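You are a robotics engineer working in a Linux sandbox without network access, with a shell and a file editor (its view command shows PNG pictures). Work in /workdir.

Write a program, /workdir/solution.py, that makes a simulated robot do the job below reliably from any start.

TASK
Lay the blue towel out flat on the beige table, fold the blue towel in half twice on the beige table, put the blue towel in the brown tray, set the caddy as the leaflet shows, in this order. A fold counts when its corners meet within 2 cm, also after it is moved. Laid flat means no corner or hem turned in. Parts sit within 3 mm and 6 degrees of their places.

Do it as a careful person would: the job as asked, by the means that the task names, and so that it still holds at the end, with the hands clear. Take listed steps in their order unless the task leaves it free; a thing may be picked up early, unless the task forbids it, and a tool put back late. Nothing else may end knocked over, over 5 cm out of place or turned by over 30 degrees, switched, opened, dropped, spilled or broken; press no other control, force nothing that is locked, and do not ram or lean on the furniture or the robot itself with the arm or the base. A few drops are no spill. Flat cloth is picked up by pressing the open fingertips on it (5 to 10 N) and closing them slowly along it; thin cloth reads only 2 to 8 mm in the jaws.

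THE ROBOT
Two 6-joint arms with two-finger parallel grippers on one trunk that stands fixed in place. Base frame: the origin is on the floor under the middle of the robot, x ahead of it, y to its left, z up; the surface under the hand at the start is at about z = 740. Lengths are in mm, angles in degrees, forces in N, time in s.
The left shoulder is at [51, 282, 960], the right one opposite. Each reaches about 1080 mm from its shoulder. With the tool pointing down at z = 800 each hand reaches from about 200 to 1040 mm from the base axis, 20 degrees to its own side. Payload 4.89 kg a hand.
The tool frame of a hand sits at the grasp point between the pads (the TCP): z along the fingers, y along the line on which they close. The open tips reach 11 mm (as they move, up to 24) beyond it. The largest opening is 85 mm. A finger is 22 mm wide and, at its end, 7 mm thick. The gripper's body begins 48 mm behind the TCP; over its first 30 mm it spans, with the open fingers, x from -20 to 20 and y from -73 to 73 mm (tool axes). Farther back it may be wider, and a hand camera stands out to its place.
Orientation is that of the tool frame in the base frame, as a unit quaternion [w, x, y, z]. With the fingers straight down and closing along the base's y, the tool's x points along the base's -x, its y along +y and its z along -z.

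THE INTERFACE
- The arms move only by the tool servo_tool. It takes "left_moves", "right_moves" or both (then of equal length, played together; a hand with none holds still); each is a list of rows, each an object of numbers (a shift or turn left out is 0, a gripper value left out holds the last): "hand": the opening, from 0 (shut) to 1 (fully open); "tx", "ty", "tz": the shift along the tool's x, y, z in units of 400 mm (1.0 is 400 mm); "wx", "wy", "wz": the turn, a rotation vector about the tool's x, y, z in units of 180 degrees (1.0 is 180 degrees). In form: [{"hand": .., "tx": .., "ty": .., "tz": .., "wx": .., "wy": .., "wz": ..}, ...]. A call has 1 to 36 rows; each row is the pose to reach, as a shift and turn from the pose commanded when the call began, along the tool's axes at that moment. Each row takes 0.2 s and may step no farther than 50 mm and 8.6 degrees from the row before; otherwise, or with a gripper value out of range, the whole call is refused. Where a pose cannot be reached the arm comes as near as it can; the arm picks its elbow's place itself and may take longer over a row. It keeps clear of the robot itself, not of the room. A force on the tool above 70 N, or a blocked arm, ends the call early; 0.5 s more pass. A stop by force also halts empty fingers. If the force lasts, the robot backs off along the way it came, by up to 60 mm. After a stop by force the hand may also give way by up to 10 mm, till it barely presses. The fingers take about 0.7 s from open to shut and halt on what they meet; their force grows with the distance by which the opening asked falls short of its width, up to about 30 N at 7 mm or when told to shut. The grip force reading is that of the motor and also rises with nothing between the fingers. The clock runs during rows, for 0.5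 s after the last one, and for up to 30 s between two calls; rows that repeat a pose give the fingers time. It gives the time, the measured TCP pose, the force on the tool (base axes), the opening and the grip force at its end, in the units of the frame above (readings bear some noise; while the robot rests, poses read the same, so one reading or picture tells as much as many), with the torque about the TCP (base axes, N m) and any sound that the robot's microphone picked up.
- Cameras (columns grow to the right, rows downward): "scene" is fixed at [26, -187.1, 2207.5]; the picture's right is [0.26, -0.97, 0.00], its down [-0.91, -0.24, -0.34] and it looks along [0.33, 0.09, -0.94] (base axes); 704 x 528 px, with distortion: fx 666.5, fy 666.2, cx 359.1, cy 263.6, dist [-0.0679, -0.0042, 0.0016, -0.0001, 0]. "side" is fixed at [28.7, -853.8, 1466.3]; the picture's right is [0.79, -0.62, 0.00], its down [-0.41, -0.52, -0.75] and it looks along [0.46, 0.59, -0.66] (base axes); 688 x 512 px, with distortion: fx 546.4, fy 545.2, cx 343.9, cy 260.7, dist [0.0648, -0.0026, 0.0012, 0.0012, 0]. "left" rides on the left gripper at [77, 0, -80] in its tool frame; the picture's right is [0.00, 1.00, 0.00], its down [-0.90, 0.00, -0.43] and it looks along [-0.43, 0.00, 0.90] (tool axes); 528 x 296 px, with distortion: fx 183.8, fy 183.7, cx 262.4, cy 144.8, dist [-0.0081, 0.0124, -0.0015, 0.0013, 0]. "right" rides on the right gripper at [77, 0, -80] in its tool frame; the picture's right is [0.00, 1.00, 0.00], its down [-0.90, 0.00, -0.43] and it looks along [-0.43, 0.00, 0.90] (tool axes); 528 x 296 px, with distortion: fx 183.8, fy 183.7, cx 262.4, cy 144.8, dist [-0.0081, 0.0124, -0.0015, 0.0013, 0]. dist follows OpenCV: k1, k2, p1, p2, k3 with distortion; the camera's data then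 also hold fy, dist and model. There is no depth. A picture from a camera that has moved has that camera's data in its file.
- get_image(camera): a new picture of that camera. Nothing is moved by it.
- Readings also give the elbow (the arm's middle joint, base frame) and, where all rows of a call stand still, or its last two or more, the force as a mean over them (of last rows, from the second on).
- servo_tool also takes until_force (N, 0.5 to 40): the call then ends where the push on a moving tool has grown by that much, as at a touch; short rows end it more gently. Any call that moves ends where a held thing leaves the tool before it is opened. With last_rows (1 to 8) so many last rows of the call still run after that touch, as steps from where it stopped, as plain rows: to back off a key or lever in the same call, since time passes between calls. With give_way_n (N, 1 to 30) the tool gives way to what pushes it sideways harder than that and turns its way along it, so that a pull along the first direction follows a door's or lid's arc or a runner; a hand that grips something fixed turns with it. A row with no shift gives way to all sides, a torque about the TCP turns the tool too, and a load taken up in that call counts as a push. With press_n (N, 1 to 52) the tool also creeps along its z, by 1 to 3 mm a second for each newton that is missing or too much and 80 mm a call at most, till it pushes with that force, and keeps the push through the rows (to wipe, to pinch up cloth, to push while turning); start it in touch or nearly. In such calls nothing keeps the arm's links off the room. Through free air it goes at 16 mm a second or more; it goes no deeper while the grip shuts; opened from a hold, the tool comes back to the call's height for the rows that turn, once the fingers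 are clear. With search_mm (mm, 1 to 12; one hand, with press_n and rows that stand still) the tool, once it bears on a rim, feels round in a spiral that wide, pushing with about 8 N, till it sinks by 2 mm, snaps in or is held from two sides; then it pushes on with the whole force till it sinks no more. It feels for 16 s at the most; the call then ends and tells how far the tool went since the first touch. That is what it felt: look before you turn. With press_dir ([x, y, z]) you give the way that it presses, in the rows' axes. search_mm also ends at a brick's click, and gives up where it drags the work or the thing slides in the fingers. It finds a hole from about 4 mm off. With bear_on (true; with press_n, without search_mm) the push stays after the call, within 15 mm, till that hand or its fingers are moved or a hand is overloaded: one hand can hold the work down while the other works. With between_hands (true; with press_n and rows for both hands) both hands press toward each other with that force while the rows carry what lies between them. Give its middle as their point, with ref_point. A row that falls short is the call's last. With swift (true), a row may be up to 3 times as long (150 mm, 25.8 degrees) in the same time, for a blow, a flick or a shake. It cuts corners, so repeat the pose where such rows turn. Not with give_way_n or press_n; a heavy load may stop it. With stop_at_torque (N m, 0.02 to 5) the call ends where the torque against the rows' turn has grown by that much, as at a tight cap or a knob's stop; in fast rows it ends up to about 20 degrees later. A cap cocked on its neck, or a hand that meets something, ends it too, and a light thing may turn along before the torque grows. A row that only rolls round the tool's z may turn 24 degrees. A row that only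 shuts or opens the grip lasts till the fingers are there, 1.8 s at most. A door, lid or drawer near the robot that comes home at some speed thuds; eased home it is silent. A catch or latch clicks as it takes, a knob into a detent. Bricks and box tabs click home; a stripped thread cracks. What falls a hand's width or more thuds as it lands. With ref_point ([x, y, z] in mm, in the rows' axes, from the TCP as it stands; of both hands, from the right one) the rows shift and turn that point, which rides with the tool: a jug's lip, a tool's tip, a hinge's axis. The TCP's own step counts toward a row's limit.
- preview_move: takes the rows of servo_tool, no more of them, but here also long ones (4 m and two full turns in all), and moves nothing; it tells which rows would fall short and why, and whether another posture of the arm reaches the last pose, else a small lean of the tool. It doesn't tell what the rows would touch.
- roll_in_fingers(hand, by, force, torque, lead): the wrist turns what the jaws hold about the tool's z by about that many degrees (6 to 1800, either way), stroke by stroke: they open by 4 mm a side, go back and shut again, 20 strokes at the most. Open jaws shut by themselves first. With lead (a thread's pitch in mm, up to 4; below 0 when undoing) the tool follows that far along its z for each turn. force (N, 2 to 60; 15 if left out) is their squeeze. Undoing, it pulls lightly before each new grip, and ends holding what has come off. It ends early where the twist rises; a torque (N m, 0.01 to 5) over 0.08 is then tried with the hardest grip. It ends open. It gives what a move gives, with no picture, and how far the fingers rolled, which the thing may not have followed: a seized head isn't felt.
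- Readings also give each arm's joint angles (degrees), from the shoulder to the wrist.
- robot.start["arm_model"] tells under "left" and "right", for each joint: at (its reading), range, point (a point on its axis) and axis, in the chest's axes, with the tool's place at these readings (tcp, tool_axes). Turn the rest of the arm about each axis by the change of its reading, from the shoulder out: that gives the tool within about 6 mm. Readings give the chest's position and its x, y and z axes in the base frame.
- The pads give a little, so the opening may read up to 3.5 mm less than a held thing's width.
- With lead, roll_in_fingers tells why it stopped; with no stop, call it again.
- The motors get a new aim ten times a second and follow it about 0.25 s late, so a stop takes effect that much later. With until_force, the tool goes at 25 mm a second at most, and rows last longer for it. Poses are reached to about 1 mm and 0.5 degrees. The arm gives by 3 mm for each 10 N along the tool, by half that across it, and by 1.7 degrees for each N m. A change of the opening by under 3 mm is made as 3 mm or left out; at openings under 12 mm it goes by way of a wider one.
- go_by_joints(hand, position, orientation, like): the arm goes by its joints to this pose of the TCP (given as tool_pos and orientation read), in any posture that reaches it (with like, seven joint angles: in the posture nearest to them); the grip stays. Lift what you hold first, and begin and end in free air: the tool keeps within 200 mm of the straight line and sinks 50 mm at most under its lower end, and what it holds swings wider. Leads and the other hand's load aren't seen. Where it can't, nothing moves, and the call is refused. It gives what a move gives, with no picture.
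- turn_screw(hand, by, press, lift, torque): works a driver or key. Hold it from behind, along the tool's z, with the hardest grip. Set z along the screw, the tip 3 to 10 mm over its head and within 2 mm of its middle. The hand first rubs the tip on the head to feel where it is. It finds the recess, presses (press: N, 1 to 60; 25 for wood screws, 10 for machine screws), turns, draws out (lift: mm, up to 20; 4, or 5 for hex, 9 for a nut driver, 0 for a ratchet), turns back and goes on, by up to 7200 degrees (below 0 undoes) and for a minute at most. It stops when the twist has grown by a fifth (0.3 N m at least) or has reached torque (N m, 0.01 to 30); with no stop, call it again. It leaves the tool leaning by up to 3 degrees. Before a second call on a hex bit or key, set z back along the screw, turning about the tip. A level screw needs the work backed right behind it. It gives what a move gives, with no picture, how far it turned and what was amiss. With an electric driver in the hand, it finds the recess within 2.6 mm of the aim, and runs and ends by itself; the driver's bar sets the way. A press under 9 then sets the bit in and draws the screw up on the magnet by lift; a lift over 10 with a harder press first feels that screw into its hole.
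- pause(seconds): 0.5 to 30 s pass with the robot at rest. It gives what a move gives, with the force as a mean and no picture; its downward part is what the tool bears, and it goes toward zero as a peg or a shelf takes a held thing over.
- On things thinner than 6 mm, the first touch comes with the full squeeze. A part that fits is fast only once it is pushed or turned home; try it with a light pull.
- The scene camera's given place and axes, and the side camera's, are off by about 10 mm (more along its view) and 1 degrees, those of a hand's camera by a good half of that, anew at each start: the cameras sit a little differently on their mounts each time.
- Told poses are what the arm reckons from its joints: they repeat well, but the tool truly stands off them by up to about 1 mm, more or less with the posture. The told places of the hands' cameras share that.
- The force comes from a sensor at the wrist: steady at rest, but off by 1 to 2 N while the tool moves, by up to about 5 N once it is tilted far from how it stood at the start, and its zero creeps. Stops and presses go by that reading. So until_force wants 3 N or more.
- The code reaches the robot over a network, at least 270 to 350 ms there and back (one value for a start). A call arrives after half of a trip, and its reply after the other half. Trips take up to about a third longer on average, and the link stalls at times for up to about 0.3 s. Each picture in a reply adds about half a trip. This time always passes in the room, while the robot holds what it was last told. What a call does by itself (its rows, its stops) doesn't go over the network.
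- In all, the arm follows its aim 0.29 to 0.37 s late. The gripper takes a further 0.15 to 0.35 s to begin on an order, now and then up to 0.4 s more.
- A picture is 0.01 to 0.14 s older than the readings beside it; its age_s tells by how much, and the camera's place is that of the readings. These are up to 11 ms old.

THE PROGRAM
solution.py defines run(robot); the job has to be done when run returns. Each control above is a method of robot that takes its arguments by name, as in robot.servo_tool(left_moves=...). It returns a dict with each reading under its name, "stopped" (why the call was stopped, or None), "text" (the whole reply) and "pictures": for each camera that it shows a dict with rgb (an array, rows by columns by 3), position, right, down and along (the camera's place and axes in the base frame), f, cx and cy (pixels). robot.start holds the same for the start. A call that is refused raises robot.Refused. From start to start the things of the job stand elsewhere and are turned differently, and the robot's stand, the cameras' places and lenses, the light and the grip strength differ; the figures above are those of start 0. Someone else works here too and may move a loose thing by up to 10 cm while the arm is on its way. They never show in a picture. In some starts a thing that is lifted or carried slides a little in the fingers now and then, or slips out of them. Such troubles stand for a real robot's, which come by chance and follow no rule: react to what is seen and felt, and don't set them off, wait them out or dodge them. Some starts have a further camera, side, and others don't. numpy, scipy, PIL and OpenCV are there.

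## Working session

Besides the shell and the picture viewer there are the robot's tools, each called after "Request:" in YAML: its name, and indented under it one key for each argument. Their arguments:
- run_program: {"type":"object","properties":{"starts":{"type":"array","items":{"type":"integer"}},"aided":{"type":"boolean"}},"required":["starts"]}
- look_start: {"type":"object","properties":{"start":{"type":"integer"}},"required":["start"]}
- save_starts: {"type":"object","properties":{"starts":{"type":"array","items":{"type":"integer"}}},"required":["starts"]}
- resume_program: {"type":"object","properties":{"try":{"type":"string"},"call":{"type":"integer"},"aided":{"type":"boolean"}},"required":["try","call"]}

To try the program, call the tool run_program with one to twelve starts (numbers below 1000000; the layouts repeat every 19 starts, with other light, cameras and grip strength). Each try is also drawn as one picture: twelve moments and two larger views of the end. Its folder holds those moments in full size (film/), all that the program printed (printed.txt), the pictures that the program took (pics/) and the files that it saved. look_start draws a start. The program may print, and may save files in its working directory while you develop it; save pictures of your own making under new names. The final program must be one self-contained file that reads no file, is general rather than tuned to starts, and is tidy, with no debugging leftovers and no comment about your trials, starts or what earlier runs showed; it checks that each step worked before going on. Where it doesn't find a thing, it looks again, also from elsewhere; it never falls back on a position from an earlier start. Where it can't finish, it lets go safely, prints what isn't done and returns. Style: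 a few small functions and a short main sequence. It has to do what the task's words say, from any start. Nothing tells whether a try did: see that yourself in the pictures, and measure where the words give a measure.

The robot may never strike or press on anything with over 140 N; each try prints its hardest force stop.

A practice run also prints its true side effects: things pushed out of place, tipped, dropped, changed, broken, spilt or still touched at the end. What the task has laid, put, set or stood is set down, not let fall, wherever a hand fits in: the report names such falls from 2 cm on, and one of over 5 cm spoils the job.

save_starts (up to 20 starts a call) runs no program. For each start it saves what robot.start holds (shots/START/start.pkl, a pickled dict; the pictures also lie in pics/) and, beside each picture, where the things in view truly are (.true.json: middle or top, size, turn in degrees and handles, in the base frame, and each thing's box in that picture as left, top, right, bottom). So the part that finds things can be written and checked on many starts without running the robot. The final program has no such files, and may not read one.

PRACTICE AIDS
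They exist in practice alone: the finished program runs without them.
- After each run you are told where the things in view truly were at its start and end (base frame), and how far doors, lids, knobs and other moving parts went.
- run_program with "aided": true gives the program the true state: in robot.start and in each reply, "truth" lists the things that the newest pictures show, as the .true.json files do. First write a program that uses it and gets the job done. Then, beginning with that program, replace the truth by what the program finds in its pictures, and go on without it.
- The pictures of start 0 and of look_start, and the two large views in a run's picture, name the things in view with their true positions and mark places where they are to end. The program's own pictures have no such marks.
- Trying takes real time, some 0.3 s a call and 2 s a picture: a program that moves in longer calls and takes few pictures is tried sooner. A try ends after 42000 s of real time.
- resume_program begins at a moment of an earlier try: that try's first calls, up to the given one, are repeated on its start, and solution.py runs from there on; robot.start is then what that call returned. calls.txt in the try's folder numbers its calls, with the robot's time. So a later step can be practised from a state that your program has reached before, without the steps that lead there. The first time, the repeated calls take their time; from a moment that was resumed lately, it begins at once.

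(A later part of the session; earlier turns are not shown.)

```bash
cd /workdir && cat src/cloth.py src/towel.py src/dev.py exp/e9.py
```

```text
# ---------------------------------------------------------------- seeing the towel

# A pointed place of the towel's outline: where it is, which way the cloth lies, and the share of cloth around it.
Tip = namedtuple("Tip", "place inward share")


class Cloth:
    """The towel on the table, as one view shows it."""

    def __init__(self, room, view, z=TABLE_Z + 4):
        self.view, self.z, self.chart = view, z, Chart(room.zone, 620, 2.0)
        on_table = np.all((self.chart.grid > room.table[0] - 60) & (self.chart.grid < room.table[1] - 10), -1)
        labels = ndimage.label((view.plan(view.masks["blue"], self.chart, z) > 0.5) & on_table)[0]
        if np.count_nonzero(labels) < 300:
            raise Trouble("the towel is not in view")
        self.mask = ndimage.binary_fill_holes(labels == np.bincount(labels[labels > 0]).argmax())
        self.points, self.outline = self.chart.grid[self.mask], self.chart.outline(self.mask)
        self.margin = ndimage.distance_transform_edt(view.plan(view.clear, self.chart, z) > 0.99) * self.chart.step
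        self.whole = self.margin[self.mask].min() > 5
        self.middle = (self.points.min(0) + self.points.max(0)) / 2
        self.area = len(self.points) * self.chart.step ** 2

    def tips(self):
        disc = cv2.getStructuringElement(cv2.MORPH_ELLIPSE, (27, 27))
        shares = self.chart.read(cv2.filter2D(self.mask.astype(float), -1, disc / disc.sum()), self.outline)
        shares += np.arange(len(shares)) * 1e-9
        pointed = (shares == ndimage.minimum_filter1d(shares, 41, mode="wrap")) & (shares < 0.38)
        pointed &= self.chart.read(self.margin, self.outline) > 20
        return [Tip(place, unit(self.points[np.linalg.norm(self.points - place, axis=1) < 50].mean(0) - place), share)
                for place, share in zip(self.outline[pointed], shares[pointed])]

    def tip_near(self, place, within):
        tips = [tip for tip in self.tips() if size(tip.place - place) < within]
        if not tips:
            raise Trouble("the towel's corner is no longer where it was")
        return min(tips, key=lambda tip: size(tip.place - place))

    def box(self):
        """The corners of the least rectangle round the towel, and its sides, the short one first."""
        box = cv2.minAreaRect(self.outline.astype(np.float32))
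        return cv2.boxPoints(box), np.sort(box[1]) + self.chart.step

    def corners(self):
        """The outline's points nearest to its box's corners: near and far, each right and left."""
        corners = np.array([self.outline[np.linalg.norm(self.outline - corner, axis=1).argmin()] for corner in self.box()[0]])
        right, left = (pair[pair[:, 0].argsort()] for pair in corners[corners[:, 1].argsort()].reshape(2, 2, 2))
        return np.stack([right, left], 1)

    def edge_share(self, a, b):
        """How much of the way between two places shows a hem, as outline or as a dark line."""
        light = np.log(cv2.GaussianBlur(self.view.rgb[..., 2].astype(np.float32), (0, 0), 0.7) + 2)
        dark = self.view.plan(ndimage.grey_closing(light, 7) - light, self.chart, self.z)
        rim = ndimage.binary_dilation(self.mask, iterations=2) & ~ndimage.binary_erosion(self.mask, iterations=2)
        line = np.maximum(ndimage.maximum_filter(np.clip(dark / 0.15, 0, 1), 3) * self.mask, rim)
        s, offsets = np.linspace(0.05, 0.95, 60)[:, None, None], np.arange(-40, 41, 2.0)[:, None]
        total = np.zeros(len(offsets))
        for row in self.chart.read(line, a + (b - a) * s + across(unit(b - a)) * offsets):
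            total = ndimage.maximum_filter1d(total, 3) + row
        return total.max() / len(s)


def see_towel(room):
    """Look at the whole towel from above, with the other hand out of the way."""
    hand = room.nearer_hand(room.zone)
    room.stand_by(OTHER[hand])
    place = room.zone
    for z in (1120, 1200, 1200, 1200):
        cloth = Cloth(room, room.look_from(hand, place, z))
        if cloth.whole:
            break
        place = cloth.middle
    return cloth


def lies_flat(cloth):
    """Whether the towel shows its full size, with all four corners and no hem turned in."""
    box, sides = cloth.box()
    gaps = [np.linalg.norm(cloth.outline - corner, axis=1).min() for corner in box]
    print("FLAT?", sides, cloth.area / (TOWEL_WIDTH * TOWEL_LENGTH), np.round(gaps), [round(t.share, 2) for t in cloth.tips()])
    return cloth.area > 0.95 * TOWEL_WIDTH * TOWEL_LENGTH and max(gaps) < 22 and sum(tip.share < 0.33 for tip in cloth.tips()) == 4


# ---------------------------------------------------------------- handling the towel

PINCH_WIDTH, PINCH_DEPTH = 50.0, 35.0
LAY_Z = TABLE_Z + 34


def has_cloth(rig, hand):
    return 1.5 < rig.width(hand) < 30


def haul(rig, paths, speed=150, **options):
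    """Move hands that hold the towel through their lists of (position, yaw)."""
    poses = {hand: [stance(hand, pos, pos[2], yaw) for pos, yaw in path] for hand, path in paths.items()}
    why = rig.move(poses, speed=speed, **options)
    if not all(has_cloth(rig, hand) for hand in paths):
        raise Trouble("the towel slipped out of the fingers")
    if why and "until_force" not in options:
        raise Trouble(why)


def can_pinch(room, hand, tip):
    """Whether the fingers get down on both sides of this place of the outline."""
    fingers = tip.place + np.outer((-20, PINCH_DEPTH), tip.inward)
    gaps = [gap_to(room, shape, finger) for shape in (TRAY, CADDY, *PARTS) for finger in fingers]
    return min(gaps) > 8 and fingers[:, 0].min() > room.table[0, 0] + 5 and NEAREST - 25 < distance(hand, fingers.mean(0)) < 940


def pinch_yaw(inward, turn=0.0):
    """The yaw with which the jaws close along a direction, and which allows a later turn."""
    return min(wrap(heading(inward) + np.array([90, -90])), key=lambda yaw: max(abs(yaw), abs(yaw + turn)))


def pinch(room, hand, tip, yaw, shift=np.zeros(2)):
    """Pinch the towel at a tip, or this far from it: one finger stands on the cloth, the other sweeps its edge in."""
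    rig = room.rig
    room.travel(hand, tip.place + shift / 2, 890, yaw, OPEN)
    edge = Cloth(room, room.look(hand)).tip_near(tip.place, 30).place + shift
    grasp_cloth(rig, hand, edge + tip.inward * PINCH_DEPTH, tip.inward)


def grasp_cloth(rig, hand, place, inward):
    """Press the open fingertips down, the inner one at this place, and draw the other one up to it."""
    middle, low = place - inward * PINCH_WIDTH / 2, TABLE_Z + tip_reach(PINCH_WIDTH)
    rig.move({hand: [stance(hand, middle, 850, width=PINCH_WIDTH), stance(hand, middle, low + 28)]})
    rig.go(hand, at(middle, low - 10), speed=50, until_force=4)
    say(rig, "touch", [hand])
    shut = rig.aim[hand].pos + at(inward, 0) * (PINCH_WIDTH - 12) / 2
    rig.move({hand: [Pose(shut, width=12), Pose(width=0)]}, speed=20, press_n=7)
    rig.go(hand, rig.position(hand) + UP * 12, speed=60)
    say(rig, "shut", [hand])
    peek(rig, "shut", hand)
    if not has_cloth(rig, hand):
        raise Trouble("the fingers caught no cloth")


def let_go(rig, outward):
    """Open the hands and stroke what they held outward, so that it falls flat."""
    rig.move({hand: [Pose(width=30)] for hand in outward}, hold=1)
    rig.move({hand: [stance(hand, rig.aim[hand].pos[:2] + way * 45, rig.aim[hand].pos[2] + rise) for rise in (10, 90)]
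              for hand, way in outward.items()}, speed=120)


def put_down(room):
    """After a mishap: lower what the hands still hold into the towel's zone, and open them."""
    rig = room.rig
    for hand in HANDS:
        if has_cloth(rig, hand):
            place = room.zone + (-20, SIDE[hand] * 130)
            rig.move({hand: [stance(hand, place, max(rig.aim[hand].pos[2], 850)), stance(hand, place, LAY_Z + 35)]}, speed=150)
    for hand in HANDS:
        rig.go(hand, width=PINCH_WIDTH, hold=2)
        room.stand_by(hand)


def abreast(rig, middle, span, way, yaws):
    """Paths for both hands, a span apart to either side of a middle, through a list of (x shift, z)."""
    return {hand: [(at(middle + (x, SIDE[hand] * span / 2), z), yaws[hand]) for x, z in way] for hand in HANDS}


def stretch(rig, middle, span, x, yaws):
    """Raise the towel between both hands and draw it taut. Returns the hands' span."""
    haul(rig, {hand: [(at(rig.aim[hand].pos, max(rig.aim[hand].pos[2], 850)), None)] for hand in HANDS})
    haul(rig, abreast(rig, middle, span, [(x, 1060)], yaws))
    peek(rig, "raised")
    haul(rig, abreast(rig, middle, span + 190, [(x, 1060)], yaws), until_force=3)
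    say(rig, "taut %.0f" % size(rig.position("left") - rig.position("right")))
    peek(rig, "taut")
    return size(rig.position("left") - rig.position("right"))


def trail(room, holder):
    """Let the towel hang from a hand, then draw it along the table, so that its lowest corner trails behind."""
    rig, side = room.rig, SIDE[holder]
    lane = [(at(room.zone + (-20, side * y), z), 0) for y, z in ((-170, 1150), (-190, 1310), (-130, 1230), (0, 1130), (150, 1030))]
    haul(rig, {holder: [(at(rig.aim[holder].pos, 900), None), *lane]}, speed=180)
    peek(rig, "trailed")
    cloth = Cloth(room, room.look_from(OTHER[holder], room.zone + (-40, -side * 190), 950))
    return max(cloth.tips(), key=lambda tip: -side * tip.place[1], default=None)


def lay_triangle(room, cloth):
    """Get hold of two opposite corners and lay the towel down between them, its other corners showing."""
    rig, holder = room.rig, room.nearer_hand(room.zone)
    taker, side = OTHER[holder], SIDE[holder]
    tips = [tip for tip in cloth.tips() if can_pinch(room, holder, tip)]
    if tips:
        tip = min(tips, key=lambda tip: tip.share + side * tip.place[1] / 2000)
        print("TIP", tip, len(tips))
        pinch(room, holder, tip, pinch_yaw(tip.inward))
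    else:
        place = cloth.chart.place(np.unravel_index(ndimage.distance_transform_edt(cloth.mask).argmax(), cloth.mask.shape))
        room.travel(holder, place, TRAVEL_Z, 0)
        grasp_cloth(rig, holder, place + (0, PINCH_WIDTH / 2), along(90))
    tip = trail(room, holder)
    print("TRAILING", tip, tip and size(tip.place - rig.position(holder)[:2]))
    if tip is None or size(tip.place - rig.position(holder)[:2]) < 220:
        haul(rig, {holder: [(at(room.zone + (-20, side * 215), LAY_Z + 40), 0)]})
        return let_go(rig, {holder: along(0) * 0})
    pinch(room, taker, tip, pinch_yaw(tip.inward))
    middle, yaws = room.zone + (0, 32), dict.fromkeys(HANDS, 0)
    span = stretch(rig, middle, 390, 120, yaws) - 45
    near = max(-125, nearest_x(middle[1], span / 2) - middle[0])
    haul(rig, abreast(rig, middle, span, [(125, 1020), (90, 940), (near + 25, 810), (near, LAY_Z + 5)], yaws))
    let_go(rig, {hand: along(SIDE[hand] * 90) for hand in HANDS})


def long_hem(room, cloth):
    """The two corners, right and left, of a long hem that lies on top; None if there is none to take."""
    hems = []
    for right, left in itertools.combinations(sorted(cloth.tips(), key=lambda tip: tip.place[1]), 2):
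        hem = left.place - right.place
        if -65 < size(hem) - TOWEL_LENGTH < 30 and abs(heading(hem) - 90) < 60:
            free = can_pinch(room, "right", right) and can_pinch(room, "left", left)
            print("HEM", right, left, round(size(hem)), round(cloth.edge_share(right.place, left.place), 2), free)
            if free:
                hems.append((cloth.edge_share(right.place, left.place), right, left))
    share, right, left = max(hems, key=lambda hem: hem[0], default=(0, None, None))
    return {"right": right, "left": left} if share > 0.6 else None


def lay_from_hem(room, cloth, hem):
    """Lift the towel by the corners of a long hem, and draw it out flat behind them."""
    rig, edge = room.rig, hem["left"].place - hem["right"].place
    turn = 90 - heading(edge)
    way = np.sign((hem["left"].place - cloth.points.mean(0)) @ -across(edge))
    for hand in HANDS:
        pinch(room, hand, hem[hand], pinch_yaw(hem[hand].inward, turn))
    yaws = {hand: rig.aim[hand].yaw + turn for hand in HANDS}
    span = stretch(rig, room.zone, 370, -way * 150, yaws) - 14
    haul(rig, abreast(rig, room.zone, span, [(way * x, z) for x, z in ((-175, 1035), (-130, 975), (70, 800), (110, LAY_Z))], yaws))
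    let_go(rig, {hand: unit((way, SIDE[hand])) for hand in HANDS})


def lay_flat(room):
    """Spread the towel till it is seen to lie flat. Returns how it lies."""
    for _ in range(5):
        try:
            cloth = see_towel(room)
            if lies_flat(cloth):
                return cloth
            hem = long_hem(room, cloth)
            if hem:
                lay_from_hem(room, cloth, hem)
            else:
                lay_triangle(room, cloth)
        except Trouble:
            put_down(room)
    raise Trouble("the towel could not be laid flat")


import pickle, sys, time as _time
sys.stdout = open("log.txt", "w", buffering=1)
np.set_printoptions(precision=1, suppress=True)
TRUE = {"mug": "tooth mug", "bud jar": "bud jar", "jar lid": "jar lid", "soap dish": "guest soap dish", "soap": "pink guest soap", "caddy": "basin caddy", "tray": "towel tray"}
_n = [0]
def truth(rig, name="blue towel"):
    t = rig.state.get("truth")
    if isinstance(t, dict):
        t = t.get("things", t)
    for a in t or []:
        if a["name"] == name:
            return {k: v for k, v in a.items() if k in ("centre", "yaw", "tilt", "foot_top_z", "own_corners", "lies_open")}
def say(rig, tag, hands=HANDS):
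    print(tag, "t=%.1f" % rig.state["time"], "stop:", rig.state["stopped"] and rig.state["stopped"][:60], *["| %s %s F %s w %.1f g %.1f" % (h[0], rig.state[h + "_tool_pos"], rig.state[h + "_contact_force"], rig.width(h), rig.state[h + "_grasp_force"]) for h in hands])
_look = Room.look
def _l(self, hand):
    view = _look(self, hand)
    _n[0] += 1
    f = sys._getframe(1)
    while f.f_code.co_name in ("look_from", "overviews", "<listcomp>", "<genexpr>"):
        f = f.f_back
    tag = f.f_code.co_name.replace("_", "")
    st = {k: v for k, v in self.rig.state.items() if k not in ("pictures", "arm_model")}
    pickle.dump({"pics": {hand: self.rig.state["pictures"][hand]}, "state": st, "mount": self.mounts[hand], "zone": self.zone, "table": self.table,
                 "poses": {s.name: (p, self.feet[s]) for s, p in self.poses.items()}}, open("s%03d_%s.pkl" % (_n[0], tag), "wb"))
    print("LOOK", _n[0], tag, hand, "t=%.1f" % st["time"], *([corners_now(self.rig)] if tag in ("seetowel", "trail") else []))
    return view
Room.look = _l
_settle = Rig.settle
def _s(self, goals, pressed):
    why = _settle(self, goals, pressed)
    if why and "force on the tool changed" not in why:
        print("WHY t=%.1f" % self.state["time"], why, {h: (g.pos.round(), round(float(g.yaw)), g.lean.round(), self.position(h), self.state[h + "_joint angles"]) for h, g in goals.items()})
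    return why
Rig.settle = _s
_init = Trouble.__init__
def _t(self, *a):
    print("TROUBLE", *a)
    _init(self, *a)
Trouble.__init__ = _t
def corners_now(rig):
    t = truth(rig)
    return t and (" ".join("(%d,%d,%d)" % tuple(c) for c in t.get("own_corners", [])), t.get("lies_open"))
def peek(rig, tag, cam=None):
    cam = cam or ("side" if "side" in rig.robot.start["pictures"] else "scene")
    pic = rig.picture(cam)
    _n[0] += 1
    st = {k: v for k, v in rig.state.items() if k not in ("pictures", "arm_model")}
    pickle.dump({"pics": {cam: pic}, "state": st}, open("s%03d_%s.pkl" % (_n[0], tag), "wb"))
    print("PEEK", _n[0], tag, cam, "t=%.1f" % st["time"], corners_now(rig))


def run(robot):
    room = Room(robot)
    survey(room)
    print("SURVEY", room.table, room.zone)
    try:
        clear_the_zone(room)
        lay_flat(room)
    except Trouble:
        pass
```

```bash
cd /workdir && cat exp/common.py | sed -n 1,200p; echo ------; cat exp/e6.py; ls runs* 2>/dev/null | head -50; ls
```

```text
import sys
sys.stdout = open("log.txt", "w", buffering=1)
_settle = Rig.settle
def _s(self, goals, pressed):
    why = _settle(self, goals, pressed)
    if why and "force on the tool changed" not in why:
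        print("WHY t=%.1f" % self.state["time"], why, "||", self.state["text"].split("\n")[-1][:300], {h: (g.pos.round(), round(float(g.yaw)), g.lean.round(), self.state[h + "_joint angles"]) for h, g in goals.items()})
    return why
Rig.settle = _s
ZERO = np.zeros(2)
def stance(hand, p, yaw, width=None):
    return Pose(p, yaw, lean_to_reach(hand, p), width)

def overview(rig, hand, c, tag, z=1040, yaw=0):
    p = at(np.asarray(c[:2]) - along(yaw) * 10, z)
    rig.move({hand: [stance(hand, p, yaw, 85)]}, hold=1)
    return View(snap(rig, tag, (hand,))[hand])

def inward(view, c, radius=45):
    m = blueness(view.plan(c, radius, c[2])) > 0.12
    i, j = np.nonzero(m)
    d = np.c_[radius - i, radius - j]
    d = d[np.linalg.norm(d, axis=1) < radius]
    return unit(d.mean(0))

def pinch(rig, hand, p, yaw, width, tag, press=7, lean=ZERO):
    z = TABLE_Z + tip_reach(width)
    rig.move({hand: [Pose(at(p, 860), yaw, lean, width), Pose(at(p, z + 22))]})
    rig.go(hand, at(p, z - 10), speed=50, until_force=4)
    say(rig, "touch", [hand])
    snap(rig, tag + "touch", (hand,))
    rig.go(hand, width=0, jaw_speed=30, press_n=press, hold=2)
    say(rig, "shut", [hand])
    snap(rig, tag + "shut", (hand,))

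def high(hand, P, z, lean=70):
    b = bearing(hand, P)
    return Pose(at(P, z), b - 90 * SIDE[hand], along(b) * lean)

def corners(rig):
    rig.picture("scene")
    return np.array(truth(rig)["own_corners"])

def take_tip(rig, taker, P):
    way = bearing(taker, P)
    holder = OTHER[taker]
    rig.go(taker, at(P - along(way) * 130, 980), way, along(way) * 55, 85, hold=1)
    snap(rig, "tipA", (taker,))
    c = corners(rig); tip = c[np.argmin(c[:, 2])]
    drop = tip[2] - 870
    for k in (0.5, 1):
        rig.go(holder, at(P, 1420 - drop * k), hold=1)
        snap(rig, "tipB", (taker,))
    c = corners(rig); tip = c[np.argmin(c[:, 2])]
    g = tip + UP * 18 - rig.axes(taker)[:, 2] * 8
    rig.move({taker: [Pose(g - at(along(way), 0) * 70), Pose(g)]}, speed=150)
    snap(rig, "tipD", (taker,))
    rig.go(taker, width=0, jaw_speed=100, hold=2)
    say(rig, "took")
    snap(rig, "tipE", (taker,))

def bridge(c, half, z, lean=ZERO):
    return {h: Pose(np.array([c[0], c[1] + SIDE[h] * half, z]), -90 * SIDE[h], lean) for h in HANDS}

def both(rig, *poses, **kw):
    return rig.move({h: [p[h] for p in poses] for h in HANDS}, **kw)

def stretch(rig, c, half, z):
    both(rig, bridge(c, half, z))
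    both(rig, bridge(c, half + 70, z), until_force=3)
    say(rig, "taut")
    return size(rig.position("left") - rig.position("right")) / 2

def hem_pinch(rig, hems, depth=35, width=50, tilt=0, press=7):
    """hems: hand -> (point on hem, inward unit)"""
    poses = {}
    for h, (p, d) in hems.items():
        yaw = wrap(heading(d) + 90, 180) 
        if abs(yaw) > 60: yaw = -SIDE[h] * abs(yaw) if yaw * SIDE[h] < 0 else yaw - SIDE[h] * 180
        c = p[:2] + d * (depth - width / 2)
        poses[h] = Pose(at(c, 850), yaw, d * tilt, width)
    both_(rig, poses, {h: Pose(at(q.pos, TABLE_Z + tip_reach(width) + 25)) for h, q in poses.items()})
    for h, q in poses.items():
        rig.go(h, at(q.pos, TABLE_Z + tip_reach(width) - 10), speed=50, until_force=4)
        say(rig, "touch", [h])
        snap(rig, "touch", (h,))
        d = at(hems[h][1], 0); p0 = rig.aim[h].pos
        rig.move({h: [Pose(p0 + d * (width - 12) / 2, width=12), Pose(width=0)]}, speed=20, press_n=press)
        say(rig, "shut", [h])
        snap(rig, "shut", (h,))

def both_(rig, *poses, **kw):
    return rig.move({h: [p[h] for p in poses] for h in poses[0]}, **kw)

def carry_over(rig, ends, peak, low, lean=0):
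    starts = {h: rig.aim[h].pos for h in ends}
    path = []
    for s, z in ((0.08, 0.4), (0.25, 0.85), (0.5, 1), (0.75, 0.75), (0.92, 0.3), (1, 0)):
        path.append({h: Pose(at(starts[h][:2] + (ends[h] - starts[h][:2]) * s, starts[h][2] + low * s + peak * z), lean=-unit(ends[h] - starts[h][:2]) * lean * s) for h in ends})
    both_(rig, *path, speed=120)
------


def run(robot):
    t0 = _time.time()
    rig = Rig(robot)
    c = corners(rig)
    rig.go("left", at(c[3], 950))
    hem_pinch(rig, {"right": (c[0] + (0, 25, 0), np.array([-1., 0])), "left": (c[3] + (0, -25, 0), np.array([-1., 0]))})
    both_(rig, {h: Pose(rig.aim[h].pos + UP * 8) for h in HANDS}, {h: Pose(rig.aim[h].pos + (75, 10, 8)) for h in HANDS}, speed=100)
    snap(rig, "dragged", ("left", "right"))
    c = corners(rig)
    ends = {"right": c[1, :2] + (35, 25), "left": c[2, :2] + (35, -25)}
    print("ends", ends)
    carry_over(rig, ends, 65, 10)
    say(rig, "over")
    snap(rig, "over", ("left", "right"))
    both_(rig, {h: Pose(width=30) for h in HANDS})
    snap(rig, "open", ("left", "right"))
    both_(rig, {h: Pose(rig.aim[h].pos + (-20, 0, 50)) for h in HANDS}, {h: Pose(rig.aim[h].pos + (-20, 0, 150)) for h in HANDS}, speed=100)
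    rig.go("left", at(c[3] + (-100, 250, 0), 1050), 0)
    overview(rig, "right", truth(rig)["centre"], "top")
    c = corners(rig)
    a, b = (c[2] + c[3]) / 2 + (62, 0, 0), (c[0] + c[1]) / 2 + (62, 0, 0)
    d = unit((b - a)[:2])
    hem_pinch(rig, {"right": (a, d)}, tilt=5)
    carry_over(rig, {"right": b[:2] - d * 35}, 120, 18)
    snap(rig, "over", ("right",))
    rig.go("right", width=35)
    p = rig.aim["right"].pos
    rig.move({"right": [Pose(p + at(d * 20, 50)), Pose(p + at(d * 20, 150))]}, speed=100)
    overview(rig, "right", truth(rig)["centre"], "top")
    print(_time.time() - t0)
002_start8
003_start10
004_start10
004_start11
004_start15
004_start2
005_start10
005_start18
005_start2
005_start3
005_start4
005_start5
006_start1
006_start2
006_start3
006_start4
007_start12
007_start2
007_start4
007_start8
008_start2
009_start1
009_start12
009_start14
009_start15
009_start16
009_start18
009_start4
009_start5
009_start8
009_start9
010_start14
010_start17
010_start18
011_start14
011_start17
011_start18
011_start5
012_start10
012_start12
012_start2
012_start4
012_start7
012_start8
__pycache__
depth.py
err9.pkl
err9b.pkl
exp
kin.py
lab.py
lg.sh
mk.sh
mkall.sh
pics
runs
shots
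show.py
shut.py
solution.py
src
start0
t.py
t1.py
tl.sh
tr.py
truth.pkl
v
```

```bash
cd /workdir && cat tl.sh lg.sh show.py tr.py lab.py | head -150
```

```text
#!/bin/bash
./lg.sh "$1" "${2:-seetowel|FLAT|HEM|TIP|TRAIL|^shut|^taut|WHY|TROUBLE|trailed|taut (side|scene)}" 300 | sed -E 's/np.float64//g; s/array//g; s/Tip\(place=//g; s/inward=//g; s/share=//g; s/ +/ /g; s/\(\[/[/g; s/\]\)/]/g; s/(\.[0-9][0-9])[0-9]+/\1/g; s/ F \[[^]]*\]//g' | cut -c1-${3:-170}
#!/bin/bash
# lg.sh RUNGLOB REGEX
for d in /workdir/runs/$1; do echo "== ${d##*/}"; grep -E "$2" $d/log.txt | sed -E 's/stop: stopped in row[^|]*/S /; s/stop: None//; s/\.0([],])/\1/g' | cut -c1-${3:-170}; done
import sys,glob,pickle,cv2,numpy as np
# usage: show.py RUNGLOB cam1,cam2 [n1,n2..|tag1,tag2|-] cols width
runs=sorted(r for g in sys.argv[1].split(',') for r in glob.glob(f'/workdir/runs/{g}'))
cams=sys.argv[2].split(',')
sel=sys.argv[3].split(',') if len(sys.argv)>3 and sys.argv[3]!='-' else None
cols=int(sys.argv[4]) if len(sys.argv)>4 else 2
W=int(sys.argv[5]) if len(sys.argv)>5 else 528
ims=[]
for run in runs:
  for f in sorted(glob.glob(run+'/s[0-9]*.pkl')):
    name=f.split('/')[-1][:-4]; n=int(name[1:4])
    if sel and str(n) not in sel and name[5:] not in sel: continue
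    d=pickle.load(open(f,'rb'))
    for c in cams:
        if c in d['pics']:
            im=d['pics'][c]['rgb'][:,:,::-1].copy()
            im=cv2.resize(im,(W,int(im.shape[0]*W/im.shape[1])),interpolation=cv2.INTER_AREA if W<im.shape[1] else cv2.INTER_CUBIC)
            cv2.putText(im,run.split('start')[-1]+' '+name+' '+c,(4,14),0,0.5,(0,255,255),1); ims.append(im)
rows=[]
for k in range(0,len(ims),cols):
    r=ims[k:k+cols]; H=max(i.shape[0] for i in r)
    r=[np.pad(i,((0,H-i.shape[0]),(0,0),(0,0))) for i in r]
    r=np.hstack(r); rows.append(np.pad(r,((0,0),(0,W*cols-r.shape[1]),(0,0))))
cv2.imwrite('/workdir/v/a.png',np.vstack(rows))
from lab import *
def things(st):
    t=st.get('truth'); t=t.get('things',t) if isinstance(t,dict) else t
    return {a['name']:a for a in t or []}
ims=[]
tags=sys.argv[2].split(',')
for run in sorted(r for g in sys.argv[1].split(',') for r in glob.glob('runs/'+g)):
    for f in sorted(glob.glob(run+'/s[0-9]*.pkl')):
        if f.split('_')[-1][:-4] not in tags and f.split('/')[-1][1:4].lstrip('0') not in tags: continue
        s=pickle.load(open(f,'rb')); h=list(s['pics'])[0]; v=View(s['pics'][h]).mounted(s.get('mount',np.zeros(6)))
        im=v.rgb.astype(float); im=np.clip(im*170/np.percentile(im,85),0,255).astype(np.uint8).copy()
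        t=things(s['state']).get('blue towel'); H,W=im.shape[:2]; c=(W//2,H//2)
        if t:
            px=v.pixels(np.array(t['own_corners']))
            for i,p in enumerate(px): cv2.circle(im,(int(p[0]),int(p[1])),2,[(255,0,0),(0,255,0),(255,255,0),(255,0,255)][i],-1)
            c=(px.min(0)+px.max(0))/2
        x=int(np.clip(c[0]-160,0,W-320)); y=int(np.clip(c[1]-110,0,H-220)); im=im[y:y+220,x:x+320].copy()
        cv2.putText(im,'%s/%s'%(run.split('start')[1],f.split('/')[-1][1:-4]),(2,12),0,0.45,(255,255,0),1); ims.append(im)
tile(ims,int(sys.argv[3]) if len(sys.argv)>3 else 6)
import pickle,glob,sys,json,time
exec(open('/workdir/src/base.py').read()); exec(open('/workdir/src/view.py').read()); exec(open('/workdir/src/shapes.py').read())
TR=pickle.load(open('/workdir/truth.pkl','rb'))
def snaps(run,tag=None):
    out=[]
    for f in sorted(glob.glob(f'/workdir/runs/{run}/s[0-9]*.pkl')):
        if tag is None or f.split('/')[-1][5:-4] in tag.split(','): out.append(pickle.load(open(f,'rb')))
    return out
def views(run,tag,cam): return [View(s["pics"][cam],s["state"][cam+"_gripper_width"] if cam in HANDS else None).mounted(s.get("mount",np.zeros(6))) for s in snaps(run,tag) if cam in s['pics']]
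def tile(ims,cols,name='a'):
    H=max(i.shape[0] for i in ims); W=max(i.shape[1] for i in ims)
    ims=[i if i.ndim==3 else np.dstack([i]*3) for i in ims]
    ims=[np.pad(i,((0,H-i.shape[0]),(0,W-i.shape[1]),(0,0))) for i in ims]
    while len(ims)%cols: ims.append(np.zeros_like(ims[0]))
    cv2.imwrite(f'/workdir/v/{name}.png',np.vstack([np.hstack(ims[k:k+cols]) for k in range(0,len(ims),cols)])[:,:,::-1])
S9=[1,4,5,8,9,12,14,15,16,18]
np.set_printoptions(precision=2,suppress=True,linewidth=200)
COL={'beige':(200,180,120),'white':(255,255,255),'teal':(0,200,150),'brown':(130,60,0),'pink':(255,100,200),'blue':(0,60,255)}
def painted(v):
    o=np.zeros_like(v.rgb)
    for n,c in COL.items(): o[v.masks[n]]=c
    return o

NM={'mug':('tooth mug',MUG),'jar':('bud jar',JAR),'lid':('jar lid',LID),'dish':('guest soap dish',DISH),'soap':('pink guest soap',SOAP),'caddy':('basin caddy',CADDY),'tray':('towel tray',TRAY)}
def true_pose(k,tag):
    t=TR[k][NM[tag][0]]; return np.array([*t['centre'][:2],t['yaw']+(90 if tag in('dish','soap','tray') else 0)])
def snap(run,n):
    s=pickle.load(open(glob.glob(f'/workdir/runs/{run}/s%03d_*.pkl'%n)[0],'rb')); cam=list(s['pics'])[0]
    v=View(s["pics"][cam],s["state"][cam+"_gripper_width"] if cam in HANDS else None).mounted(s.get('mount',np.zeros(6))); v.s=s; return v
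```

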